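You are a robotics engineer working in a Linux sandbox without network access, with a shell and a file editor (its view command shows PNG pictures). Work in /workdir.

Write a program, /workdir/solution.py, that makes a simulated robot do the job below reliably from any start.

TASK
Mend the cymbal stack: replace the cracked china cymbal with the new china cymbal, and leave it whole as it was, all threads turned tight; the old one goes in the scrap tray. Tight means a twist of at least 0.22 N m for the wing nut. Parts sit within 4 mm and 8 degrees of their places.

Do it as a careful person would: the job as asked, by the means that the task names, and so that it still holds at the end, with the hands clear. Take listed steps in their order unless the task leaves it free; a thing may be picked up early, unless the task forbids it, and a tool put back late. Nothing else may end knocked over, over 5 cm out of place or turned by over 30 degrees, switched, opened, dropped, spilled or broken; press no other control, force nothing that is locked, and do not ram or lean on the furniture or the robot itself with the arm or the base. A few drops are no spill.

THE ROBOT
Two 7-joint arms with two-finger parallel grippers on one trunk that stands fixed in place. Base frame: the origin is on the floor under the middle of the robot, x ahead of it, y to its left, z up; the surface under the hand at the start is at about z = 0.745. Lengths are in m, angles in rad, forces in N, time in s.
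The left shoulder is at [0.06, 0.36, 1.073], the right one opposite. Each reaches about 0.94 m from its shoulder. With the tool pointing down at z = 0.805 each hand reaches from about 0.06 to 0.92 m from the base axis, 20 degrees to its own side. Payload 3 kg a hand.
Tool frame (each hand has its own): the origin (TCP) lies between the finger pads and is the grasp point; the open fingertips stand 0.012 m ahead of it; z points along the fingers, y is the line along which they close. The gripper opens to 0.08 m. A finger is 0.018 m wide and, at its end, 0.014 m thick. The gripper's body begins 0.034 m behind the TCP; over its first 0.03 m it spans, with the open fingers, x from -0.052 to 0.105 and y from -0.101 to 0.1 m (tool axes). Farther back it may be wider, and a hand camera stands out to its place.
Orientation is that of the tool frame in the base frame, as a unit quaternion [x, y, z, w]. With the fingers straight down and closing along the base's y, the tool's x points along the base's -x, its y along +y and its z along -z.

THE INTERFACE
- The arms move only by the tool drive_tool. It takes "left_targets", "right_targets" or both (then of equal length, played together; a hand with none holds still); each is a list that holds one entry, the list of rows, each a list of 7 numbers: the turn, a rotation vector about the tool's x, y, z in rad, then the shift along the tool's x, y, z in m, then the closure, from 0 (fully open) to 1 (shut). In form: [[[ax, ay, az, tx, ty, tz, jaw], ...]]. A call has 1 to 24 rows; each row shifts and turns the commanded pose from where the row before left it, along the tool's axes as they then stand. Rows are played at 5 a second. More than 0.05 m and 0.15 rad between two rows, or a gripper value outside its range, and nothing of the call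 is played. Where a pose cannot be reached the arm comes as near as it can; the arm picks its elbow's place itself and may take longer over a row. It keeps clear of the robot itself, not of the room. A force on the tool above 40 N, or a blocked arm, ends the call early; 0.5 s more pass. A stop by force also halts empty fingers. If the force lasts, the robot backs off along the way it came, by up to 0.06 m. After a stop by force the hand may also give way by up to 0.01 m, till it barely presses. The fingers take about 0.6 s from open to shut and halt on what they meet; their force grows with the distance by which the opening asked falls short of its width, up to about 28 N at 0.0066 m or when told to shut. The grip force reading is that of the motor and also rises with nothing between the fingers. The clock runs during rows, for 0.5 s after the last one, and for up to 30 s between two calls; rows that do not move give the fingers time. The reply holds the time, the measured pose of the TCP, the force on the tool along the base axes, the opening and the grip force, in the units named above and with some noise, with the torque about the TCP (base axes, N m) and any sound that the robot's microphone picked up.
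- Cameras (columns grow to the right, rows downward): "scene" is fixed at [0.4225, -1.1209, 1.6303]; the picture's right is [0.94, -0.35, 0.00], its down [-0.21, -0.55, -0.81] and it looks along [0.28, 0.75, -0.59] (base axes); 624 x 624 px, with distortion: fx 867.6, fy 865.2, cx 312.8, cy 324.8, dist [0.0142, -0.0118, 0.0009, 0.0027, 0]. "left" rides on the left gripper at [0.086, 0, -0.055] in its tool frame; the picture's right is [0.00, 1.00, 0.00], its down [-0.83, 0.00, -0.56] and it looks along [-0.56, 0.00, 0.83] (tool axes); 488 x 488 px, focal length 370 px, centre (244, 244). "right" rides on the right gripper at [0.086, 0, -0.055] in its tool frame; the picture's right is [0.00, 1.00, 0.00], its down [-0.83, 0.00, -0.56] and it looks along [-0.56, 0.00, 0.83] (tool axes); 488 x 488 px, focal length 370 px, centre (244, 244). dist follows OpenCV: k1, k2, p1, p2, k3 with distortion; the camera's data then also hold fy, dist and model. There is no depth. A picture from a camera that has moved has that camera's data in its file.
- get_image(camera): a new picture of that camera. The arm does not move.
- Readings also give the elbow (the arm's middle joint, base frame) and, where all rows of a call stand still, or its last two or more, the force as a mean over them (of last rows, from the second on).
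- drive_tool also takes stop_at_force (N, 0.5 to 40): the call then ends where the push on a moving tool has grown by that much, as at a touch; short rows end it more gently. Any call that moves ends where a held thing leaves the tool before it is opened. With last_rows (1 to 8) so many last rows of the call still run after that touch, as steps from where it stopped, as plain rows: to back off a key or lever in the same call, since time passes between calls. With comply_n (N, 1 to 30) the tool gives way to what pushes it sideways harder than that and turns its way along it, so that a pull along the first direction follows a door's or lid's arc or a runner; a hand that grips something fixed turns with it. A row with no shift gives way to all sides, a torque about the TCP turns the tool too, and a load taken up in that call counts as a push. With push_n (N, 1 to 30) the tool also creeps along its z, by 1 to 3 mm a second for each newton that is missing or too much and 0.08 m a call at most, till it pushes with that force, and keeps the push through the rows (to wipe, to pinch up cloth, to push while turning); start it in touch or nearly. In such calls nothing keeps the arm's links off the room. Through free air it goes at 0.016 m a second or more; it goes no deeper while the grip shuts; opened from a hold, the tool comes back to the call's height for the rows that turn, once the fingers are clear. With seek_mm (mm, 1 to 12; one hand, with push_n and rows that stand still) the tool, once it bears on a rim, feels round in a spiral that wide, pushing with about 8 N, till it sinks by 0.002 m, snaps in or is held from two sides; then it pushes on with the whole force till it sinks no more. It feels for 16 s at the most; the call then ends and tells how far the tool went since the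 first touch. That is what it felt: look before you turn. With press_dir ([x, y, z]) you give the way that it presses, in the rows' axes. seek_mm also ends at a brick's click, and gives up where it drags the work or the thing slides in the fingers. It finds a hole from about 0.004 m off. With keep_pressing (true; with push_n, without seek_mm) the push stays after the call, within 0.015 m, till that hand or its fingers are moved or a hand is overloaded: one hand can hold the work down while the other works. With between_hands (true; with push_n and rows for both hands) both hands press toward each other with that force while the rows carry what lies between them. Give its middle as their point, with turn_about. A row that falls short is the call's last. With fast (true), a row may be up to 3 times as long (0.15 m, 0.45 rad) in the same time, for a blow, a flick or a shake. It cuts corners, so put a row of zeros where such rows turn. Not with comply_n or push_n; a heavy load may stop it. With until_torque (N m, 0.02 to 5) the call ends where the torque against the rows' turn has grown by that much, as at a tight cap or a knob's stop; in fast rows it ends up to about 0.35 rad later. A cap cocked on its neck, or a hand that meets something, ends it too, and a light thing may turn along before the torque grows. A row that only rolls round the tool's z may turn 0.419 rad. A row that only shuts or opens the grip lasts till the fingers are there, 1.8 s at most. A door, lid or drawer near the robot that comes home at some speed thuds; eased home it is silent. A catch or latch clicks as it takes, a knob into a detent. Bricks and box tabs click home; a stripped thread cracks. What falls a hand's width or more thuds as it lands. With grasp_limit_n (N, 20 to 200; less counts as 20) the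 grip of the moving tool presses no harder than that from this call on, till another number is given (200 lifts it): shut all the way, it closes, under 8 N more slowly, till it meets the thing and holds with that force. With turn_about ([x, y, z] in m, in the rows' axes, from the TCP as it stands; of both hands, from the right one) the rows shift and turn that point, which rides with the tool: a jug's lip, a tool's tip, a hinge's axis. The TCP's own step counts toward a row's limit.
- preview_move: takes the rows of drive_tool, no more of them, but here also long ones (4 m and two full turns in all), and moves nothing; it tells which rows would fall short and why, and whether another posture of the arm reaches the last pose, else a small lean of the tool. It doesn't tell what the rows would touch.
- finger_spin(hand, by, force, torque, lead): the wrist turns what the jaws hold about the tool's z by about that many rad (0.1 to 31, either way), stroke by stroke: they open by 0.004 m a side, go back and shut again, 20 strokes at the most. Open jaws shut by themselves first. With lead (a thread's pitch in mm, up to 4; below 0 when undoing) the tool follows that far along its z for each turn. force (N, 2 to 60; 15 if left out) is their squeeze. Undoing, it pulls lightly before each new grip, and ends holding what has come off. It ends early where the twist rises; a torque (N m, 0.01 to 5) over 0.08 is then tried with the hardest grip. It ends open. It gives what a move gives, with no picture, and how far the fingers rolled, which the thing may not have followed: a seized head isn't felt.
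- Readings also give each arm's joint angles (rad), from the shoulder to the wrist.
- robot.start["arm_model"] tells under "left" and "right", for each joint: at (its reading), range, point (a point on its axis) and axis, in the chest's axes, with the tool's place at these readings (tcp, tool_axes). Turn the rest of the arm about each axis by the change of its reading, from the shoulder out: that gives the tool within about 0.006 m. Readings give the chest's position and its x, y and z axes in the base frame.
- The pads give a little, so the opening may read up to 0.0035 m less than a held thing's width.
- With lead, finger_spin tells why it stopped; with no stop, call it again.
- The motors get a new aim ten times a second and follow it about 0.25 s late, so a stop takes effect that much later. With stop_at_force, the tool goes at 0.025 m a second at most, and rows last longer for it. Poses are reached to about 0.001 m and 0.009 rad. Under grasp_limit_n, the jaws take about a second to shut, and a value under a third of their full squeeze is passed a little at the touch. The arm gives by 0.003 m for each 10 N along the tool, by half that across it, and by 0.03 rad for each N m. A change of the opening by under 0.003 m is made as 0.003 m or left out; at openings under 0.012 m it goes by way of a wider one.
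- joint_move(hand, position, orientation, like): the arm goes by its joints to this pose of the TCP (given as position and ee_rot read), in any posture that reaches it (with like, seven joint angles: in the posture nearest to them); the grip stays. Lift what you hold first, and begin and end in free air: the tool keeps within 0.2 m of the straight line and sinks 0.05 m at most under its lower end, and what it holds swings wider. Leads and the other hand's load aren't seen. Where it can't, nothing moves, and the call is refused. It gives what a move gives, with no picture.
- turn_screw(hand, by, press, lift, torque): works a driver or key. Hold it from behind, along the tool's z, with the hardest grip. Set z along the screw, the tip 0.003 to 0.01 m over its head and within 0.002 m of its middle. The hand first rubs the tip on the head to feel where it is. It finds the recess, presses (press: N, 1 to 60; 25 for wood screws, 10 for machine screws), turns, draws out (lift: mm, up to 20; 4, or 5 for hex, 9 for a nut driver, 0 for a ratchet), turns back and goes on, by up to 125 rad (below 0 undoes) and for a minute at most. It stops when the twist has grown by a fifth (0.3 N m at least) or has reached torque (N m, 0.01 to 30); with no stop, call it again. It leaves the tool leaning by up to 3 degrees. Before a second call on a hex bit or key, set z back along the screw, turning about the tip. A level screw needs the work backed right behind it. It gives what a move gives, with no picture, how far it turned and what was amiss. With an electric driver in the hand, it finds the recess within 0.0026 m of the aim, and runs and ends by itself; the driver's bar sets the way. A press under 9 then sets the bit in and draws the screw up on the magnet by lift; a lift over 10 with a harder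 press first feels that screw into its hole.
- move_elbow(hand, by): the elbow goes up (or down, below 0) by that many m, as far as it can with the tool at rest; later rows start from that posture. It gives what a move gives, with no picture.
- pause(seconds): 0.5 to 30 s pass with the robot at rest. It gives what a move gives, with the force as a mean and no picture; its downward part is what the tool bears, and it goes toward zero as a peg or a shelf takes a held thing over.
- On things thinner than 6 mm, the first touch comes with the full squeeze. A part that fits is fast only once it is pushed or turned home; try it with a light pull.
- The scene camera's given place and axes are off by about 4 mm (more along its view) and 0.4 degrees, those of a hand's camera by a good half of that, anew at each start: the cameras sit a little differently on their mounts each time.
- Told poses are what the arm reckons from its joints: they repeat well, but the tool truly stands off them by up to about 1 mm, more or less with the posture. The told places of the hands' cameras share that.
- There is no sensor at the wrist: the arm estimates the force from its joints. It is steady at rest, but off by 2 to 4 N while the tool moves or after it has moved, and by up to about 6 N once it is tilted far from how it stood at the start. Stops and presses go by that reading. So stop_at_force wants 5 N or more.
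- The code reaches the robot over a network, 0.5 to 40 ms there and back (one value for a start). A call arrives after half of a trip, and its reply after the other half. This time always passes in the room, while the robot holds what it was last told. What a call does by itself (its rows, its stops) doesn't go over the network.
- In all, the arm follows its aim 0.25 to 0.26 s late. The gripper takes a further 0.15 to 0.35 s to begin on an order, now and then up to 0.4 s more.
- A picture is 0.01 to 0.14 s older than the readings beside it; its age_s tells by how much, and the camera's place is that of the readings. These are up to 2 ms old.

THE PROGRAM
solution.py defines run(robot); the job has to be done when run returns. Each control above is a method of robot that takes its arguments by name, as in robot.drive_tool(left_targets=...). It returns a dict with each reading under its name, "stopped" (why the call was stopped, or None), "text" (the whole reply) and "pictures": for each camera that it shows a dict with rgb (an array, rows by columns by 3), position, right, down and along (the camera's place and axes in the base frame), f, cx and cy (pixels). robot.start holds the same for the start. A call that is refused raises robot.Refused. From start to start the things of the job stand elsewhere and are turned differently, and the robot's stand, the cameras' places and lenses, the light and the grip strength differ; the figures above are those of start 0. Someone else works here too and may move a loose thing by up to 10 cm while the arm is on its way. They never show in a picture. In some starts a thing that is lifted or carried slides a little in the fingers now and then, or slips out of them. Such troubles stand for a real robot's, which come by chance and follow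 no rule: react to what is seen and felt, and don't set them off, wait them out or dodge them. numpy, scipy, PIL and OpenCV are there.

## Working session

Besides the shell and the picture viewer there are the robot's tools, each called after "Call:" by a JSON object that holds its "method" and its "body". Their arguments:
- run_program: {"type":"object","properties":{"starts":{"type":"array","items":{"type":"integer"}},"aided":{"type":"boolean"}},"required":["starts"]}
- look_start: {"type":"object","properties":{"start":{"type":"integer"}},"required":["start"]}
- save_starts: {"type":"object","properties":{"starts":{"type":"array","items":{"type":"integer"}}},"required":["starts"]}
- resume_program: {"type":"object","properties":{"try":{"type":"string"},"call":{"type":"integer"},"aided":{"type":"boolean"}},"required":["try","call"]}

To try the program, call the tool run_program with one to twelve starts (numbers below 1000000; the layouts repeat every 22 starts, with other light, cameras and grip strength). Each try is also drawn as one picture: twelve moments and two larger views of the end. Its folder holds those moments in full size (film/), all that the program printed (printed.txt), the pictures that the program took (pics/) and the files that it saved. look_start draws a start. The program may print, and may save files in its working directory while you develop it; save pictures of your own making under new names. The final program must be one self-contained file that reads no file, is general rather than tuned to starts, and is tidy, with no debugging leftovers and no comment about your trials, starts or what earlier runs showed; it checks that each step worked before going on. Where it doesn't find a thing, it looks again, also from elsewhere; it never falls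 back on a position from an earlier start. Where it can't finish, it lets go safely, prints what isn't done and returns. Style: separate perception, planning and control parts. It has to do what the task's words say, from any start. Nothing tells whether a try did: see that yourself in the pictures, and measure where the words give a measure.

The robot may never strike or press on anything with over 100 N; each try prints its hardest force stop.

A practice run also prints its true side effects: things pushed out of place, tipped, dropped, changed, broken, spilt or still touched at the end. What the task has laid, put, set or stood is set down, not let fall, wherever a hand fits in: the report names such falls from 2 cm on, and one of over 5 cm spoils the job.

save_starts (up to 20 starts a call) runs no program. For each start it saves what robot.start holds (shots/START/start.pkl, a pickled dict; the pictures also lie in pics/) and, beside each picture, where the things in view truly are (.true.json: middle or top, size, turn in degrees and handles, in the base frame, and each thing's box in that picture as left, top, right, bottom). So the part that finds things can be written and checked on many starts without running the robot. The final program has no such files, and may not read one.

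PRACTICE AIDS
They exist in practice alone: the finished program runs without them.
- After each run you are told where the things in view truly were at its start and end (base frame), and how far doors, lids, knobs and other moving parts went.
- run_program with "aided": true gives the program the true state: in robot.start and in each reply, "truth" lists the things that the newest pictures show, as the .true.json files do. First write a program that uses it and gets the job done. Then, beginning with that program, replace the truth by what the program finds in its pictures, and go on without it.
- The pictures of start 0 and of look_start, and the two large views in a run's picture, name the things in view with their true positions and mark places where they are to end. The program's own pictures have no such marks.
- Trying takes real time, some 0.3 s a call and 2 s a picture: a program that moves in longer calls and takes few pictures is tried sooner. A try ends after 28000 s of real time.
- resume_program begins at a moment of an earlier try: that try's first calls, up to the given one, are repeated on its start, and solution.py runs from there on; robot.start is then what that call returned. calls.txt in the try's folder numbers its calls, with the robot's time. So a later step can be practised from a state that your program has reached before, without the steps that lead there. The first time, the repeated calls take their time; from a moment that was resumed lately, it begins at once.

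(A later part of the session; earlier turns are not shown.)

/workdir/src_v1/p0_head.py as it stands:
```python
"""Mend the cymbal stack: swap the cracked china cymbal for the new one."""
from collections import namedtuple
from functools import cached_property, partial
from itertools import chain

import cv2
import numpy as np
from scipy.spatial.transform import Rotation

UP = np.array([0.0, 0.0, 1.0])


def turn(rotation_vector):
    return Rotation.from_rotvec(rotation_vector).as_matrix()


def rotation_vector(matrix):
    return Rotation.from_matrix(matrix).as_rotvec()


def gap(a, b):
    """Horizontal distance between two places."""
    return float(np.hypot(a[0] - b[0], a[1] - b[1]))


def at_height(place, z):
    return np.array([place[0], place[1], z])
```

```bash
cd /workdir && ls && wc -l src/*.py && cat build.sh && cat src/p0_head.py src/p1_core.py
```

```text
aided1.py
base2.py
build.sh
dev.py
explore_base.py
feltgeo.py
final.py
geo.py
lib.py
m1.png
m2.png
mont.py
pics
runs
scores.py
searchtest.py
shots
show.py
show.txt
showlog.sh
slides.py
solution.py
src
src_v1
src_v2
start0
stats.py
   28 src/p0_head.py
  246 src/p1_core.py
  238 src/p2_parts.py
  142 src/p3_plan.py
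  106 src/p4_arm.py
  458 src/p5_job.py
   28 src/z_drop.py
   83 src/z_log.py
 1329 total
cd /workdir; cat src/p*.py > final.py
if [ "$1" = final ]; then cp final.py solution.py; else cat final.py src/z_log.py > solution.py; fi
python3 -c "import solution" && wc -l final.py
"""Mend the cymbal stack: swap the cracked china cymbal for the new one."""
from collections import namedtuple
from contextlib import suppress
from functools import cached_property, partial
from itertools import chain

import cv2
import numpy as np
from scipy.spatial.transform import Rotation

UP = np.array([0.0, 0.0, 1.0])


def turn(rotation_vector):
    return Rotation.from_rotvec(rotation_vector).as_matrix()


def rotation_vector(matrix):
    return Rotation.from_matrix(matrix).as_rotvec()


def gap(a, b):
    """Horizontal distance between two places."""
    return float(np.hypot(a[0] - b[0], a[1] - b[1]))


def at_height(place, z):
    return np.array([place[0], place[1], z])


# ---------------------------------------------------------------------------
# Perception: pictures, and outlines of known shapes fitted to them
# ---------------------------------------------------------------------------

ANY, RED, DARK = range(3)       # kinds of edge: any contrast, red inside, dark inside


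class Pose(namedtuple('Pose', 'at axes')):
    def world(self, points):
        return points @ self.axes.T + self.at

    def local(self, points):
        return (points - self.at) @ self.axes

    def moved(self, step):
        return Pose(self.at + step[:3], turn(step[3:]) @ self.axes)

    def carrying(self, inner):
        return Pose(self.world(inner.at), self.axes @ inner.axes)

    def inverse(self):
        return Pose(-self.at @ self.axes, self.axes.T)

    def raised(self, by):
        return Pose(self.at + UP * by, self.axes)

    @property
    def tilt(self):
        return float(np.arccos(np.clip(self.axes[2, 2], -1, 1)))

    @property
    def yaw(self):
        return float(np.arctan2(self.axes[1, 0], self.axes[0, 0]))


def upright(place, yaw=0.0):
    return Pose(np.array(place, float), turn(UP * yaw))


CAMERA = Pose(np.array([0.0856, 0.0, -0.0543]),         # a hand's camera in its tool's frame
              np.array([[0, 1, 0], [-0.8268, 0, -0.5625], [-0.5625, 0, 0.8268]]).T)


class View:
    """A hand camera's picture. `mount` is the true camera within the told one."""

    def __init__(self, picture, opening, mount=upright([0, 0, 0])):
        told = Pose(np.array(picture['position'], float),
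                    np.column_stack([picture[k] for k in ('right', 'down', 'along')]))
        self.camera = told.carrying(mount)
        self.tool = told.carrying(CAMERA.inverse())
        self.focal = picture['f']
        self.centre = np.array([picture['cx'], picture['cy']]) - 0.5
        rgb = cv2.GaussianBlur(picture['rgb'].astype(np.float32), (0, 0), 0.7)
        r, g, b = cv2.split(rgb)
        self.rgb = rgb
        self.last_pixel = np.array(r.shape[::-1]) - 1
        self.red = np.clip((r - g - 1.5 * np.maximum(g - b, 0)) / (r + g + b + 20), 0, 0.4)
        self.layers = np.dstack([np.sqrt(rgb), self.red])
        self.free = np.pad(np.ones(np.array(r.shape) - 4, np.float32), 2)
        if opening is not None:
            self._mask_fingers(opening)

    def _mask_fingers(self, opening):
        pad = [(x, y, z) for x in (-0.009, 0.009) for y in (0, 0.014) for z in (-0.005, 0.011)]
        shank = [(x, y, z) for x in (-0.010, 0.010)
                 for y, z in ((0.008, -0.005), (0.015, -0.005), (0.025, -0.035), (0.045, -0.035))]
        for side in (-1, 1):
            for corners in (pad, shank):
                self.mask(self.tool.world((np.array(corners) + [0, opening / 2, 0]) * [1, side, 1]))

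    def mask(self, points):
        """Leave out the part of the picture that a convex thing covers."""
        hull = cv2.convexHull(self.project(points).round().astype(np.int32))
        cv2.fillConvexPoly(self.free, hull, 0)
        cv2.polylines(self.free, [hull], True, 0, 5)

    def project(self, points):
        q = self.camera.local(points)
        return self.centre + self.focal * q[..., :2] / np.maximum(q[..., 2:], 1e-3)

    def on_plane(self, pixels, z):
        rays = np.dstack([(pixels - self.centre) / self.focal, np.ones(pixels.shape[:2])]) @ self.camera.axes.T
        return self.camera.at + rays * (z - self.camera.at[2]) / np.minimum(rays[..., 2:], -0.05)

    @cached_property
    def edge_field(self):
        """Each pixel's edge as a vector at twice its direction, with a length of up to one."""
        tones = self.layers * np.float32([1, 1, 1, 15])
        dx, dy = cv2.Sobel(tones, -1, 1, 0) / 8, cv2.Sobel(tones, -1, 0, 1) / 8
        field = np.dstack([np.sum(dx * dx - dy * dy, 2), np.sum(2 * dx * dy, 2)])
        field *= (self.free / (np.linalg.norm(field, axis=2) + 0.15))[..., None]
        return cv2.GaussianBlur(field, (0, 0), 1.0)

    def sample(self, image, pixels, outside=cv2.BORDER_REPLICATE):
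        return cv2.remap(image, pixels.astype(np.float32), None, cv2.INTER_LINEAR, borderMode=outside)

    def shows(self, pixels):
        columns, rows = np.clip(pixels + 0.5, 0, self.last_pixel).astype(int).T
        return self.free[rows, columns] > 0.5


Outline = namedtuple('Outline', 'points tangents kinds weights')


def join(outlines):
    return Outline(*map(np.concatenate, zip(*outlines)))


def circle(radius, height, kind=ANY, count=48, weight=1.0, inside=True):
    angles = np.linspace(0, 2 * np.pi, count, endpoint=False)
    c, s, zero = np.cos(angles), np.sin(angles), np.zeros(count)
    return Outline(np.column_stack([radius * c, radius * s, zero + height]),
                   np.column_stack([-s, c, zero]) * (1 if inside else -1),
                   np.full(count, kind), zero + weight)


def segment(start, end, kind=ANY, count=12, weight=1.0):
    """A straight edge; seen from the camera, its inside lies to the left."""
    points = np.linspace(start, end, count)
    return Outline(points, np.tile(points[-1] - points[0], (count, 1)),
                   np.full(count, kind), np.full(count, weight))


def unhidden(outline, eye, cylinders):
    """The part of an outline that no upright cylinder (radius, bottom, top) hides from the eye."""
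    p, rays = outline.points, eye - outline.points
    rise = np.where(np.abs(rays[:, 2]) < 1e-6, 1e-6, rays[:, 2])
    nearest = -np.sum(p[:, :2] * rays[:, :2], 1) / (np.sum(rays[:, :2] ** 2, 1) + 1e-12)
    seen = np.ones(len(p), bool)
    for radius, bottom, top in cylinders:
        first, last = np.sort([(bottom - p[:, 2]) / rise, (top - p[:, 2]) / rise], axis=0)
        first = np.maximum(first, 0)
        closest = p[:, :2] + np.clip(nearest, first, last)[:, None] * rays[:, :2]
        seen &= (last <= first + 1e-4) | (np.hypot(*closest.T) > radius - 2e-4)
    return Outline(*(a[seen] for a in outline))


Match = namedtuple('Match', 'pose score seen')


class EdgeProfiles:
    """Edge strength along the normals of a projected outline."""
    STEP = 0.5

    def __init__(self, view, shape, pose, spread, span):
        outline = shape(pose.local(view.camera.at))
        pixels = view.project(pose.world(outline.points))
        shown = view.shows(pixels)
        self.seen = outline.weights[shown].sum() / (outline.weights.sum() + 1e-9)
        self.outline = outline = Outline(*(a[shown] for a in outline))
        if shown.sum() < 8:
            self.seen = 0.0
            return
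        pixels = pixels[shown]
        ahead = outline.points + 1e-4 * outline.tangents / np.linalg.norm(outline.tangents, axis=1)[:, None]
        along = view.project(pose.world(ahead)) - pixels
        along /= np.linalg.norm(along, axis=1)[:, None] + 1e-12
        normals = along[:, ::-1] * [-1, 1]
        self.pixels, self.normals = pixels, normals
        self.slopes = np.column_stack([
            np.sum((view.project(pose.moved(step).world(outline.points)) - pixels) * normals, 1) * 100
            for step in np.diag(spread) / 100])
        half = int(min(span * np.abs(self.slopes).sum(1).max() + 4, 60) / self.STEP)
        self.offsets = np.arange(-half, half + 1) * self.STEP
        grid = pixels[:, None] + normals[:, None] * self.offsets[:, None]
        tones = np.mean([view.sample(view.layers, grid + k * along[:, None]) for k in (-1, 0, 1)], 0)
        change = np.gradient(tones, self.STEP, axis=1)
        by_kind = np.stack([np.linalg.norm(change[..., :3], axis=2) / 0.45,
                            -change[..., 3] / 0.025,
                            change[..., :3].mean(2) / 0.25])
        self.raw = np.maximum(by_kind[outline.kinds, np.arange(len(pixels))], 0)
        self.raw *= view.sample(view.free, grid, cv2.BORDER_CONSTANT) > 0.5
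        self.strength = (self.raw / (self.raw + 1)).astype(np.float32)

    def best_step(self, span, samples):
        """The change of pose, in spreads, that lays the outline on the strongest edges."""
        random = np.random.default_rng(0)
        rows = np.arange(len(self.strength))
        kept = np.zeros((1, 6))
        for scale in span * 0.45 ** np.arange(6):
            steps = kept[random.integers(len(kept), size=samples)] + scale * random.uniform(-1, 1, (samples, 6))
            steps = np.clip(np.vstack([kept, steps]), -span, span)
            blur = max(0.12 * scale * np.abs(self.slopes).sum(1).mean() / self.STEP, 0.3)
            strength = cv2.GaussianBlur(self.strength, (2 * int(2 * blur) + 3, 1), blur)
            columns = ((steps @ self.slopes.T - self.offsets[0]) / self.STEP + 0.5).astype(int)
            values = strength[rows, np.clip(columns, 0, len(self.offsets) - 1)] @ self.outline.weights
            kept = steps[np.argsort(-values)[:12]]
        return kept[0]

    def nearest_edges(self, within):
        """For each point, the offset (px) and the strength of the best edge near it."""
        raw = self.raw
        peaks = (raw[:, 1:-1] >= raw[:, :-2]) & (raw[:, 1:-1] > raw[:, 2:])
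        merit = peaks * self.strength[:, 1:-1] * np.exp(-0.5 * (self.offsets[1:-1] / within) ** 2)
        rows, best = np.arange(len(raw)), merit.argmax(1) + 1
        before, peak, after = raw[rows, best - 1], raw[rows, best], raw[rows, best + 1]
        shift = np.clip(0.5 * (after - before) / np.maximum(2 * peak - before - after, 1e-6), -0.5, 0.5)
        return self.offsets[best] + shift * self.STEP, merit.max(1)


def fit(view, shape, guess, shift, rise=0.0, tilt=0.0, yaw=0.0, samples=500):
    """Fit a shape near a guessed pose; the four bounds tell how far it may be off."""
    spread = np.array([shift, shift, rise, tilt, tilt, yaw])
    pose, total = guess, np.zeros(6)
    for span in (1.0, 0.25):
        profiles = EdgeProfiles(view, shape, pose, spread, span)
        if not profiles.seen:
            return Match(guess, 0.0, 0.0)
        step = profiles.best_step(span, samples) * (spread > 0)
        pose, total = pose.moved(step * spread), total + step
    for within in (1.5, 1.0, 1.0):
        profiles = EdgeProfiles(view, shape, pose, spread, 0)
        if not profiles.seen:
            return Match(guess, 0.0, 0.0)
        offsets, merit = profiles.nearest_edges(within)
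        weights = merit * profiles.outline.weights
        weighted = profiles.slopes.T * weights
        step = np.linalg.solve(weighted @ profiles.slopes + 2 * np.eye(6), weighted @ offsets - 2 * total)
        pose, total = pose.moved(step * spread), total + step
    return Match(pose, float(weights.sum() / profiles.outline.weights.sum()), profiles.seen)


def finger_outline(eye):
    """Where the dark pads meet the light fingers, with the jaws wide open."""
    edges = []
    for side in (-1, 1):
        ends = [((0.009, 0.04916, 0.008), (0.009, 0.04916, -0.003)),
                ((0.008, 0.04827, -0.0048), (-0.008, 0.04827, -0.0048)),
                ((0.009, 0.047, -0.0048), (0.009, 0.041, -0.0048))]
        for pair, kind, count in zip(ends, (DARK, DARK, ANY), (20, 20, 8)):
            edges.append(segment(*(np.array(pair) * [1, side, 1])[::-side], kind, count))
    return join(edges)


def find_mount(picture):
    """The camera's true place on its mount, from where it sees the open fingers, and the fit's score."""
    view = View(picture, None)
    view.camera = upright([0, 0, 0])
    tool = CAMERA.inverse()
    rough = max((fit(view, finger_outline, tool.raised(depth), 0.007, 0.006, samples=1500)
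                 for depth in (-0.006, 0.0, 0.006)), key=lambda match: match.score)
    match = fit(view, finger_outline, rough.pose, 0.002, 0.002, yaw=0.012)
    return tool.carrying(match.pose.inverse()), match.score
```

```bash
cd /workdir && cat src/p2_parts.py src/p3_plan.py
```

```text
# ---------------------------------------------------------------------------
# Perception: the parts. Each has its origin in the middle of its top face.
# ---------------------------------------------------------------------------

def sides(radius, bottom, top, eye, kind=ANY, count=8):
    """The two contour lines of an upright cylinder."""
    bearing = np.arctan2(eye[1], eye[0])
    half = np.arccos(min(radius / (np.hypot(eye[0], eye[1]) + 1e-9), 1))
    weight = min(half, 1.0) + 1e-3
    lines = []
    for sign, heights in ((1, (bottom, top)), (-1, (top, bottom))):
        foot = radius * np.array([np.cos(bearing + sign * half), np.sin(bearing + sign * half)])
        lines.append(segment(at_height(foot, heights[0]), at_height(foot, heights[1]), kind, count, weight))
    return join(lines)


def cymbal_outline(radius, drop):
    def outline(eye):
        return join([unhidden(circle(radius, -drop, count=96), eye, [(0.0245, -0.017, -0.0015)]),
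                     circle(0.0233, 0, count=40, weight=0.6),
                     unhidden(circle(0.0245, -0.0015, count=40, weight=0.6), eye, [(0.0233, -0.0015, 0)]),
                     circle(0.0053, 0, count=24)])
    return outline


def felt_outline(eye, squash=1.0):
    """Between the fingers a felt is narrower, along its y, by the factor `squash`."""
    scale = np.array([1, squash, 1])
    top, eye = circle(0.0177, 0, RED), eye / scale
    facing = top.points[:, :2] @ eye[:2] > 0.0177 ** 2
    outline = join([top._replace(kinds=np.where(facing, ANY, RED)),
                    unhidden(circle(0.0177, -0.018, weight=0.6), eye, [(0.0178, -0.018, 0)]),
                    circle(0.0045, 0, count=20)])
    return outline._replace(points=outline.points * scale, tangents=outline.tangents * scale)


def nut_outline(eye):
    hub = [(0.0078, -0.011, 0)]
    profile = [(0.008, 0.0006), (0.015, 0.008), (0.0222, 0.0072), (0.0204, -0.0065)]
    wings = []
    for wing in (-1, 1):
        for face in (-0.00175, 0.00175):
            corners = [np.array([wing * x, face, z]) for x, z in profile]
            edges = 3 if face * eye[1] > 0 or wing * eye[0] > 0.03 else 2
            wings += [segment(a, b, count=5) for a, b in zip(corners[:edges], corners[1:])]
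    return join([circle(0.0042, 0, count=24), circle(0.0078, 0, count=32),
                 unhidden(join([circle(0.012, -0.011, count=32, weight=0.6)] + wings), eye, hub)])


def rod_outline(eye):
    return join([circle(0.0031, 0, count=24),
                 unhidden(circle(0.004, -0.0012, count=24, weight=0.5), eye, [(0.0033, -0.0012, 0)]),
                 sides(0.004, -0.011, -0.002, eye)])


def square(half, height):
    """The sides of a level square, without its corners."""
    corners = half * np.array([[1, 1, 0], [-1, 1, 0], [-1, -1, 0], [1, -1, 0], [1, 1, 0]]) + UP * height
    return join([segment(0.9 * a + 0.1 * b, 0.1 * a + 0.9 * b, count=24) for a, b in zip(corners, corners[1:])])


def tray_outline(eye):
    return square(0.1125, 0)


# height: from the lowest point to the origin; seat: what it adds to a stack;
# solids: cylinders (radius, bottom, top) that hide what is below them.
Kind = namedtuple('Kind', 'outline radius height seat solids colour symmetry')
CUP = (0.0245, -0.017, 0)
CHINA = Kind(cymbal_outline(0.090, 0.0287), 0.090, 0.030, 0.002, (CUP, (0.090, -0.029, -0.028)), 'brass', None)
BELL = Kind(cymbal_outline(0.065, 0.0238), 0.065, 0.026, 0.002, (CUP, (0.065, -0.024, -0.023)), 'steel', None)
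FELT = Kind(felt_outline, 0.0175, 0.018, 0.018, ((0.0175, -0.018, 0),), 'red', None)
NUT = Kind(nut_outline, 0.023, 0.014, 0.014, ((0.012, -0.014, -0.011), (0.0078, -0.011, 0)), None, np.pi)
TRAY = Kind(tray_outline, 0.1125, 0.021, 0.0, (), 'orange', np.pi / 2)

STACK = (FELT, CHINA, FELT, BELL, FELT, NUT)        # from the bottom up
ROD_LENGTH = 0.071                                  # above the shoulder that bears the stack


def level_in_stack(count):
    """Height over the rod's tip of the top of the stack's lowest `count` parts."""
    return sum(kind.seat for kind in STACK[:count]) - ROD_LENGTH


def stack_outline(count):
    """The stand with its lowest `count` parts, about the rod's tip; the nut is left out."""
    def outline(eye):
        outlines, solids = [], [(0.004, -ROD_LENGTH, 0)]
        for index in range(count, 0, -1):
            kind, level = STACK[index - 1], level_in_stack(index)
            if kind is not NUT:
                own = kind.outline(eye - UP * level)
                outlines.append(unhidden(own._replace(points=own.points + UP * level), eye, solids))
            solids += [(radius, bottom + level, top + level) for radius, bottom, top in kind.solids]
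        return join(outlines)
    return outline


def stack_kind(count):
    return Kind(stack_outline(count), CHINA.radius, ROD_LENGTH, 0.0, (), None, None)


def has_colour(view, kind, pose):
    """Whether the picture shows the colour of that kind of part on a band across its face."""
    if kind.colour is None:
        return True
    bow = circle(0.7 * kind.radius, -0.85 * kind.height)
    band = {'red': circle(0.75 * kind.radius, 0), 'orange': square(0.9 * kind.radius, -0.01)}.get(kind.colour, bow)
    pixels = view.project(pose.world(band.points))
    pixels = pixels[view.shows(pixels)][None]
    if pixels.shape[1] < 6:
        return False
    r, g, b = view.sample(view.rgb, pixels)[0].T + 1
    return {'red': np.median(view.sample(view.red, pixels)) > 0.15,
            'orange': np.median(g / r) < 0.56 and np.median(b / r) < 0.45,
            'brass': np.median(b / r) < 0.45,
            'steel': np.median(b / r) > 0.45}[kind.colour]


def candidates(view, shape, z, yaws, allowed):
    """The poses at height z, among the allowed places, whose outline meets the most edges, with their votes."""
    stride = 2
    pixels = np.stack(np.meshgrid(*[np.arange(0, size, stride) for size in view.free.shape[::-1]]), -1)
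    places = view.on_plane(pixels, z)
    mask = allowed(places)
    if not mask.any():
        return []
    places, found = places[mask], []
    middle = places.mean(0)
    for yaw in yaws:
        pose = upright(middle, yaw)
        outline = shape(pose.local(view.camera.at))
        outline = Outline(*(a[::len(outline.points) // 64 + 1] for a in outline))
        offsets = outline.points @ pose.axes.T
        along = view.project(middle + offsets + 1e-4 * outline.tangents @ pose.axes.T) - view.project(middle + offsets)
        doubled = 2 * np.arctan2(along[:, 0], -along[:, 1])
        votes = np.zeros(len(places))
        for offset, angle, weight in zip(offsets, doubled, outline.weights):
            columns, rows = np.clip(view.project(places + offset) + 0.5, 0, view.last_pixel).astype(int).T
            votes += view.edge_field[rows, columns] @ (weight * np.array([np.cos(angle), np.sin(angle)]))
        votes /= outline.weights.sum()
        for _ in range(3):
            best = votes.argmax()
            found.append((votes[best], upright(places[best], yaw)))
            votes[np.linalg.norm(places - places[best], axis=1) < 0.012] = -1
    return found


def anywhere(places):
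    return np.ones(places.shape[:-1], bool)


def within(centre, radius):
    return lambda places: np.linalg.norm((places - centre)[..., :2], axis=-1) < radius


def clutter(view, pose, radius):
    """How busy the picture is on a ring round a place: on a patterned ground any outline meets edges."""
    pixels = view.project(pose.world(circle(radius, 0, count=96).points))
    return float(np.linalg.norm(view.sample(view.edge_field, pixels[None])[0], axis=1).mean())


def propped_up(pose, height):
    """Poses of a part of that height that leans on something, with its underside where it was."""
    for lean in np.vstack([circle(0.3, 0, count=6).points, circle(0.6, 0, count=10).points]):
        yield Pose(pose.at + (turn(lean) @ UP - UP) * height, turn(lean) @ pose.axes)


def search(view, kind, heights, allowed, may_lean=False):
    """The pose of a kind of part with its origin near one of the heights, or None."""
    def merit(match):
        plausible = match.seen > 0.4 and has_colour(view, kind, match.pose) and allowed(match.pose.at)
        return plausible * (match.score - clutter(view, match.pose, kind.radius + 0.015))

    yaws, play = (np.arange(12) * kind.symmetry / 12, 0.2) if kind.symmetry else ([0.0], 0.0)
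    found = sorted((c for z in heights for c in candidates(view, kind.outline, z, yaws, allowed)), key=lambda c: -c[0])
    guesses = [pose for _, pose in found if has_colour(view, kind, pose)][:6]
    matches = [fit(view, kind.outline, pose, 0.004, 0.008, yaw=play, samples=300) for pose in guesses]
    if may_lean and max(map(merit, matches), default=0) < 0.45:
        matches += [fit(view, kind.outline, lean, 0.012, 0.015, 0.2, play, samples=300)
                    for pose in guesses for lean in propped_up(pose, kind.height)]
    best = max(matches, key=merit, default=None)
    return best.pose if best and merit(best) > 0.33 else None


# How far a part may be from where it is thought to be, as (shift, rise, tilt); the likeliest case comes first.
IN_PLACE = ((0.004, 0.002, 0.0),)
RESTING = ((0.006, 0.006, 0.0), (0.008, 0.008, 0.15), (0.012, 0.014, 0.4))
REACHED = IN_PLACE + ((0.006, 0.006, 0.15),)
HELD = ((0.0015, 0.0015, 0.04), (0.005, 0.005, 0.12), (0.012, 0.012, 0.4))


def recognise(view, kind, guess, bounds, least=0.33):
    """The pose of a part that is thought to be near `guess`, or None. Wider bounds have to fit clearly better."""
    best = None
    for shift, rise, tilt in bounds:
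        yaw = 0.0 if not kind.symmetry else tilt or 0.6
        match = fit(view, kind.outline, guess, shift, rise, tilt, yaw, samples=900)
        if best is None or match.score > best.score + 0.04:
            best = match
    return best.pose if best.score > least and best.seen > 0.4 and has_colour(view, kind, best.pose) else None


def recognise_rod(view, tip, count):
    """The place of the rod's bare tip, thought to be near `tip` over `count` parts, or None."""
    whole = fit(view, lambda eye: join([stack_outline(count)(eye), rod_outline(eye)]), upright(tip), 0.005)
    rod = fit(view, rod_outline, whole.pose, 0.002)
    return rod.pose.at if min(whole.score, rod.score) > 0.33 else None


def recognise_held(view, kind, hold, opening):
    """The pose of the part in the fingers, last known as `hold` in the tool's frame, or None."""
    guess, squashed = view.tool.carrying(hold), upright([0, 0, 0])
    if kind is FELT:
        kind = kind._replace(outline=partial(felt_outline, squash=(opening - 0.0004) / 0.0354))
        across = guess.axes.T @ view.tool.axes[:, 1]
        squashed = upright([0, 0, 0], np.arctan2(-across[0], across[1]))
    pose = recognise(view, kind, guess.carrying(squashed), HELD)
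    return pose and pose.carrying(squashed.inverse())


def colour_at(views, points):
    """The hue of the places as (log green/red, log blue/red); NaN where no view shows them."""
    hues = np.full((len(points), 2), np.nan)
    for view in views:
        pixels = view.project(points)
        shown = view.shows(pixels)
        rgb = view.sample(view.rgb, pixels[None])[0] + 5
        hues[shown] = np.log(rgb[:, 1:] / rgb[:, :1])[shown]
    return hues


def bare_share(views, place, radius, table_hue):
    """How much of a disc on the table is seen to be bare."""
    points = place + np.vstack([circle(r, 0, count=24).points for r in radius * np.sqrt(np.linspace(0.05, 1, 6))])
    return float(np.mean(np.all(np.abs(colour_at(views, points) - table_hue) < [0.15, 0.3], axis=1)))


# ---------------------------------------------------------------------------
# Planning: attitudes, grips, places and paths
# ---------------------------------------------------------------------------

TABLE_Z = 0.745
DOWN = np.diag([-1.0, 1.0, -1.0])       # the tool's axes, fingers down, at a yaw of zero
LEAN = 0.61                             # leaning by this, the hand's camera looks straight down
SIGN = {'left': 1, 'right': -1}
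PITCH = 0.00125                         # of the nut's thread
NUT_REST = 0.0087                       # the loose nut's top over the rod's tip
NUT_YAWS = (-3.9, 1.3)                  # what the left wrist allows

# opening: to reach round the part; squeeze: the opening asked to hold it; width: what it should then read;
# over: the TCP's height over the part's top. Felt is held gently, or it would bind on the rod.
Grip = namedtuple('Grip', 'opening squeeze width over')
GRIPS = {CHINA: Grip(0.08, 0.0, 0.049, 0.0025), BELL: Grip(0.08, 0.0, 0.049, 0.001),
         FELT: Grip(0.06, 0.0325, 0.033, 0.0015), NUT: Grip(0.058, 0.0, 0.0145, 0.004)}


def attitude(yaw, lean=(0.0, 0.0, 0.0)):
    return turn(lean) @ turn(UP * yaw) @ DOWN


def yaw_and_lean(axes, side):
    """The inverse of attitude(), with the yaw inside the range of that arm's wrist."""
    axis = np.cross(-UP, axes[:, 2])
    lean = axis * np.arctan2(np.linalg.norm(axis), -axes[2, 2]) / (np.linalg.norm(axis) + 1e-12)
    middle = -1.2 * SIGN[side]
    return wrapped(Pose(None, turn(-lean) @ axes @ DOWN).yaw, middle - np.pi, 2 * np.pi), lean


def wrapped(angle, least, period):
    return (angle - least) % period + least


def bearing(side, place):
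    """The direction from an arm's shoulder to a place, as an angle."""
    return float(np.arctan2(place[1] - 0.36 * SIGN[side], place[0] - 0.06))


def outward(side, place, swing=0.0):
    return turn(UP * (bearing(side, place) + swing))[:, 0]


def leaning(side, place, swing=0.0):
    """Fingers slanting outward with the camera on top: the palm clears the rod and the view is from above."""
    return attitude(bearing(side, place) + swing - np.pi, LEAN * np.cross(outward(side, place, swing), UP))


def viewpoint(side, place, height):
    """The tool's pose that far over a place, with the place in the middle of the picture."""
    return Pose(place + UP * height - outward(side, place) * np.interp(height, [0.08, 0.2], [0.004, 0.04]),
                leaning(side, place))


def survey_places(side):
    """Places of the table to look at, the likeliest first."""
    return [np.array([x, y * SIGN[side], TABLE_Z]) for x, y in
            ((0.78, 0.2), (0.62, 0.2), (0.76, 0.45), (0.72, -0.02), (0.56, 0.45), (0.56, -0.02))]


def levelling(axis):
    """The least turn that stands an axis upright; a slight slant is let be."""
    crooked = np.cross(axis, UP)
    sine = np.linalg.norm(crooked)
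    return turn(crooked * np.arcsin(sine) / sine) if sine > 0.06 else np.eye(3)


def grip_pose(side, kind, pose, swing=0.0, lowest_yaw=-1.84):
    """Where the tool grips a part: the nut from above by its hub, the others leaning, by their sides."""
    over = UP * GRIPS[kind].over
    if kind is NUT:
        grip = Pose(over, attitude(wrapped(pose.yaw + swing, lowest_yaw, np.pi)))
    else:
        grip = Pose(over - 0.004 * outward(side, pose.at, swing), leaning(side, pose.at, swing))
    return Pose(pose.at, levelling(pose.axes[:, 2]).T).carrying(grip)


def clearest_swing(side, kind, pose, wish, obstacles):
    """The turn of a grip about the vertical, near the wished one, that keeps the hand off cylinders (top, radius)."""
    half = GRIPS[kind].opening / 2 + 0.007
    hand = np.array([(0, y, 0.016) for y in (-half, half)]
                    + [(x, y, -0.034) for x in (-0.035, 0.03) for y in np.linspace(-0.09, 0.09, 7)])

    def cost(swing):
        points = grip_pose(side, kind, pose, swing).world(hand)
        return 0.005 * abs(swing - wish) + sum(max(radius + 0.012 - gap(point, top), 0) for top, radius in obstacles
                                               for point in points if point[2] < top[2] + 0.003)
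    return min([wish, *np.linspace(-0.6, 1.2, 7) * SIGN[side]], key=cost)


def placing_pose(side, kind, hold, top):
    """The tool's pose that brings a held part's top, level, to a place."""
    axes = attitude(0.0) if kind is NUT else leaning(side, top)
    axes = levelling(axes @ hold.axes[:, 2]) @ axes
    return Pose(top - axes @ hold.at, axes)


def lowest(kind, pose):
    """The height of a part's lowest point."""
    return pose.at[2] - kind.height * np.cos(pose.tilt) - kind.radius * np.sin(pose.tilt)


def between(side, start, goal, share):
    """The pose a share of the way from start to goal, turning within the wrist's range."""
    (yaw, lean), (last_yaw, last_lean) = yaw_and_lean(start.axes, side), yaw_and_lean(goal.axes, side)
    return Pose(start.at + share * (goal.at - start.at),
                attitude(yaw + share * (last_yaw - yaw), lean + share * (last_lean - lean)))


def path(side, start, goal, hanging, posts):
    """Waypoints that keep the hand, and what hangs below its TCP, just clear of the table and the posts."""
    if gap(start.at, goal.at) < 0.004:
        return [goal]
    poses = [between(side, start, goal, share) for share in np.linspace(0, 1, 21)]
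    needed = np.array([max([TABLE_Z + 0.03] + [post[2] for post in posts if gap(post, pose.at) < 0.135])
                       for pose in poses]) + 0.01 + hanging
    needed[[0, -1]] = np.maximum(needed[[0, -1]], [start.at[2], goal.at[2]])
    corners = [0]
    while corners[-1] < len(poses) - 1:
        ahead = needed[corners[-1] + 1:] - needed[corners[-1]]
        slopes = ahead / np.arange(1, len(ahead) + 1)
        corners.append(corners[-1] + 1 + np.flatnonzero(slopes > slopes.max() - 1e-6)[-1])
    return [Pose(at_height(poses[i].at, needed[i]), poses[i].axes) for i in corners] + [goal]


def choose_places(views, tip, wishes):
    """For each wish (offset from the stack, radius), the nearest bare place on the table."""
    wanted = [at_height(tip[:2] + offset, TABLE_Z) for offset, _ in wishes]
    table_hue = np.nanmedian(colour_at(views, np.vstack([w + circle(0.03, 0).points for w in wanted])), 0)
    shifts = np.array([(x, y, 0) for x in np.arange(-8, 9, 2) for y in np.arange(-8, 9, 2)]) / 100
    chosen = []
    for wish, (_, radius) in zip(wanted, wishes):
        def cost(place):
            crowded = gap(place, tip) < 0.19 or any(gap(place, other) < radius + size + 0.025
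                                                     for other, size in chosen)
            bare = bare_share(views, place, min(radius + 0.025, 0.06), table_hue)
            return gap(place, wish) + (1 - bare) + crowded
        chosen.append((min(wish + shifts, key=cost), radius))
    return [place for place, _ in chosen]
```

```bash
cd /workdir && cat src/p4_arm.py src/z_log.py src/z_drop.py
```

```text
# ---------------------------------------------------------------------------
# Control: one arm
# ---------------------------------------------------------------------------

class Setback(Exception):
    """A step did not work as meant; another attempt may."""


class Arm:
    def __init__(self, robot, side):
        self.robot, self.side = robot, side
        self.closure = 0.0
        self.offset = np.zeros(3)       # the TCP as the camera's place gives it, less its own reading
        self.mount, self.mount_score = find_mount(robot.start['pictures'][side])
        self._read(robot.start)

    def _read(self, reply):
        self.told = Pose(np.array(reply[f'{self.side}_position']),
                         Rotation.from_quat(reply[f'{self.side}_ee_rot']).as_matrix())
        self.opening = reply[f'{self.side}_opening']
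        self.squeeze = reply[f'{self.side}_grasp_force']
        self.gripping = self.squeeze > 0.8 and self.opening > 0.002
        self.twist = reply[f'{self.side}_moment'][2]

    @property
    def pose(self):
        return Pose(self.told.at + self.offset, self.told.axes)

    @property
    def yaw(self):
        return yaw_and_lean(self.told.axes, self.side)[0]

    def look(self):
        picture = self.robot.get_image(camera=self.side)['pictures'][self.side]
        if self.mount_score < 0.7 and self.closure == 0:
            self.mount, self.mount_score = max((self.mount, self.mount_score), find_mount(picture),
                                               key=lambda found: found[1])
        view = View(picture, self.opening, self.mount)
        self.offset = view.tool.at - self.told.at
        return view

    def drive(self, steps, **options):
        """Play steps (turn and shift along the tool's axes); returns why they were stopped, or None."""
        rows = [[*map(float, step), self.closure] for step in steps]
        for first in range(0, len(rows), 24):
            try:
                reply = self.robot.drive_tool(**{f'{self.side}_targets': [rows[first:first + 24]]}, **options)
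            except self.robot.Refused as refusal:
                raise Setback(f'a move of the {self.side} hand was refused: {refusal}')
            self._read(reply)
            if reply['stopped']:
                return reply['stopped']
        return None

    def follow(self, waypoints, stride=0.035, **options):
        steps, here = [], self.pose
        for waypoint in waypoints:
            start = here
            (yaw, lean), (last_yaw, last_lean) = (yaw_and_lean(p.axes, self.side) for p in (start, waypoint))
            swing = abs(last_yaw - yaw) + np.linalg.norm(last_lean - lean)
            count = int(max(np.linalg.norm(waypoint.at - start.at) / stride, swing / 0.14)) + 1
            if waypoint is not waypoints[-1] and np.linalg.norm(waypoint.at - start.at) + swing < 0.001:
                continue
            for share in np.arange(1, count + 1) / count:
                there = between(self.side, start, waypoint, share)
                step = here.inverse().carrying(there)
                steps.append([*rotation_vector(step.axes), *step.at])
                here = there
        return self.drive(steps + [np.zeros(6)], **options)

    def distance_to(self, pose):
        return float(np.linalg.norm(pose.at - self.pose.at))

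    def settle(self, pose):
        """Go the last millimetres to a pose."""
        if self.distance_to(pose) > 0.002 or np.abs(pose.axes - self.pose.axes).max() > 0.015:
            self.follow([pose])
        for _ in range(3):
            if self.distance_to(pose) > 0.0006:
                self.follow([Pose(0.7 * pose.at + 0.3 * self.pose.at, self.pose.axes)])
        if self.distance_to(pose) > 0.003:
            raise Setback(f'the {self.side} hand cannot get to {np.round(pose.at, 3)}')

    def feel_to(self, pose, stride=0.005, limit=8):
        """Go straight to a pose unless something is in the way; a first stop may be the reading's noise."""
        for _ in range(2):
            self.follow([pose], stride, stop_at_force=limit)
            if self.distance_to(pose) < 0.002:
                return True
            stride = min(stride, 0.002)
        return False

    def roll(self, angle, pitch=0.0, stride=0.4, **options):
        """Turn the upright hand by a yaw, rising with it as on a thread."""
        count = int(abs(angle) / stride) + 1
        step = np.array([0, 0, -angle, 0, 0, -pitch * angle / (2 * np.pi)]) / count
        return self.drive([step] * count + [np.zeros(6)], **options)

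    def set_opening(self, opening):
        self.closure = float(1 - opening / 0.08)
        self.drive([np.zeros(6)])

    def hold_still(self):
        return self.drive([np.zeros(6)] * 3)


# ===== development logging (not part of the final program) =====
import time as _time, pickle as _pickle, traceback as _tb
np.set_printoptions(precision=1, suppress=True, linewidth=200)
_L = {'f': None, 'n': 0, 't': 0, 'truth': [], 'T0': _time.time(), 'views': {}, 'job': None, 'notes': []}
def _log(*a):
    if _L['f'] is None: _L['f'] = open('log.txt', 'w')
    print('%4d %6.1f %4d' % (_L['n'], _L['t'], _time.time() - _L['T0']), *a, file=_L['f'], flush=True)
class _Robot:
    def __init__(s, r): s.r = r; s.start = r.start; s.Refused = r.Refused
    def __getattr__(s, name):
        def call(**k):
            rep = getattr(s.r, name)(**k); _L['n'] += 1; _L['t'] = rep.get('time', _L['t'])
            if name == 'get_image':
                _L['truth'] = rep.get('truth', [])
                tr = ['%s%s t%s y%s' % (t['name'].replace('cymbal', '').strip()[:5], [round(v * 1000) for v in t['centre']], t.get('tilt'), t.get('yaw')) for t in _L['truth'] if 'centre' in t and any(w in t['name'] for w in ('felt', 'nut', 'bell', 'china', 'stand'))]
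                _log('PIC', k['camera'], *tr)
            else:
                sd = 'left' if 'left_targets' in k or k.get('hand') == 'left' else 'right'
                ex = [l[:90] for l in rep['text'].split('\n') if not l.startswith(('left_', 'right_', 'chest', 'time', 'left joints', 'right joints', 'stops so')) and l.strip()]
                R = Rotation.from_quat(rep[sd + '_ee_rot']).as_matrix()
                _log('  ', sd[0], len(k.get(sd + '_targets', [[]])[0]), np.array(rep[sd + '_position']) * 1000, 'y%.2f' % yaw_and_lean(R, sd)[0], 'F', rep[sd + '_wrist_force'], 'Mz', rep[sd + '_moment'][2], 'w', rep[sd + '_opening'], rep[sd + '_grasp_force'], {a: b for a, b in k.items() if 'targets' not in a} or '', ex or '')
                if 'heard' in rep['text']: _L['notes'].append('%d:%s' % (_L['n'], [e for e in ex if 'heard' in e]))
            return rep
        return call
def _wrap_fit(f):
    def g(view, shape, guess, *a, **k):
        m = f(view, shape, guess, *a, **k)
        import sys
        who = sys._getframe(1).f_code.co_name
        if who not in ('search', 'find_mount', '<genexpr>', '<listcomp>', 'recognise', 'f1'):
            _log('      fit', who, m.pose.at * 1000, 'd', (m.pose.at - guess.at) * 1000, 'tilt %.1f yaw %.0f score %.2f seen %.2f' % (np.degrees(m.pose.tilt), np.degrees(m.pose.yaw), m.score, m.seen))
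        return m
    return g
fit = _wrap_fit(fit)
_search = search
def search(view, kind, *a, **k):
    m = _search(view, kind, *a, **k)
    _log('      search', kind and kind.radius, m and (m.at * 1000, round(np.degrees(m.yaw)), round(np.degrees(m.tilt))))
    return m
_look = Arm.look
def _look2(self):
    v = _look(self); _L['views'][_L['n']] = dict(side=self.side, opening=self.opening, mount=tuple(self.mount), truth=_L['truth'])
    _pickle.dump(_L['views'], open('views.pkl', 'wb'))
    return v
Arm.look = _look2
def _wrap(name):
    f = getattr(Job, name)
    def g(self, *a, **k):
        _log('>>', name, *[x.name for x in a if isinstance(x, Part)])
        return f(self, *a, **k)
    setattr(Job, name, g)
for _n in 'find_stack find_supplies sight_stack locate reach_round lift set_down scrap aim_at_rod thread_on put_on take_off_nut put_on_nut free_hand nut_is_free twist_nut'.split():
    if hasattr(Job, _n): _wrap(_n)
def _sb(self, *a):
    Exception.__init__(self, *a); _log('!! SETBACK', *a); _L['notes'].append('%d:%s' % (_L['n'], a[0]))
Setback.__init__ = _sb
_run = run
def run(robot):
    try: _run(_Robot(robot))
    except Exception: _log(_tb.format_exc()); print(_tb.format_exc()[-600:])
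    print('calls', _L['n'], 'sim', _L['t'], 'real', int(_time.time() - _L['T0']), " | ".join(_L["notes"]).replace("has slipped out of the fingers", "slipped").replace("the ", "")[:600])
_tw = Job.twist_nut
def _tw2(self):
    y = self.left.yaw; t = _tw(self); _L['notes'].append('twist %.2f after %d deg' % (t, np.degrees(y - self.left.yaw))); return t
Job.twist_nut = _tw2
_sw = Job.swing_for
def _sw2(self, *a):
    s = _sw(self, *a); _log('      swing', round(s, 2)); return s
Job.swing_for = _sw2
_rec = recognise
def recognise(view, kind, guess, bounds, *a):
    global fit
    ms = []; f0 = fit
    def f1(*x, **k): ms.append(f0(*x, **k)); return ms[-1]
    fit = f1
    try: p = _rec(view, kind, guess, bounds, *a)
    finally: fit = f0
    m = ([x for x in ms if x.pose is p] or ms)[0]
    _log('      fit', 'held' if bounds is HELD else 'recognise', m.pose.at * 1000, 'd', (m.pose.at - guess.at) * 1000, 'tilt %.1f yaw %.0f score %.2f seen %.2f' % (np.degrees(m.pose.tilt), np.degrees(m.pose.yaw), m.score, m.seen), 'tier', [x is m for x in ms].index(True), '' if p else 'NONE')
    if p and bounds is HELD and np.linalg.norm(p.at - guess.at) > 0.0028: _L['notes'].append('slide%.0f' % (1000 * np.linalg.norm(p.at - guess.at)))
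    return p


# ===== development only: the test harness opens the fingers on the way, to practise recovery =====
import random as _random
_D = {'arm': None, 'done': set()}
_tr = Job.travel
def _tr2(self, arm, goal):
    part = self.held.get(arm)
    if part and gap(arm.pose.at, goal.at) > 0.12:
        key = (part.name, arm.side, gap(goal.at, self.tip) < 0.14)
        if key not in _D['done'] and _random.random() < DROP.get(part.kind, 0):
            _D['arm'] = arm; _D['name'] = part.name
        _D['done'].add(key)
    return _tr(self, arm, goal)
Job.travel = _tr2
_dr = Arm.drive
def _dr2(self, steps, **k):
    if _D['arm'] is not self: return _dr(self, steps, **k)
    _D['arm'] = None
    steps = steps[:22]; i = _random.randrange(1, max(len(steps) - 3, 2))
    wide = 1 - min(self.opening + 0.02, 0.08) / 0.08
    rows = [[*map(float, s), self.closure if n < i else wide] for n, s in enumerate(steps[:i + 4])]
    self._read(self.robot.drive_tool(**{self.side + '_targets': [rows]}))
    _dr(self, [np.zeros(6)] * 3); _dr(self, [np.zeros(6)])
    _log('## DROP', _D['name'], self.pose.at * 1000); _L['notes'].append('DROP ' + _D['name'])
    return 'the held thing left the tool'
Arm.drive = _dr2
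DROP = {NUT: 0.5, FELT: 0.4, BELL: 0.4, CHINA: 0.4}
```

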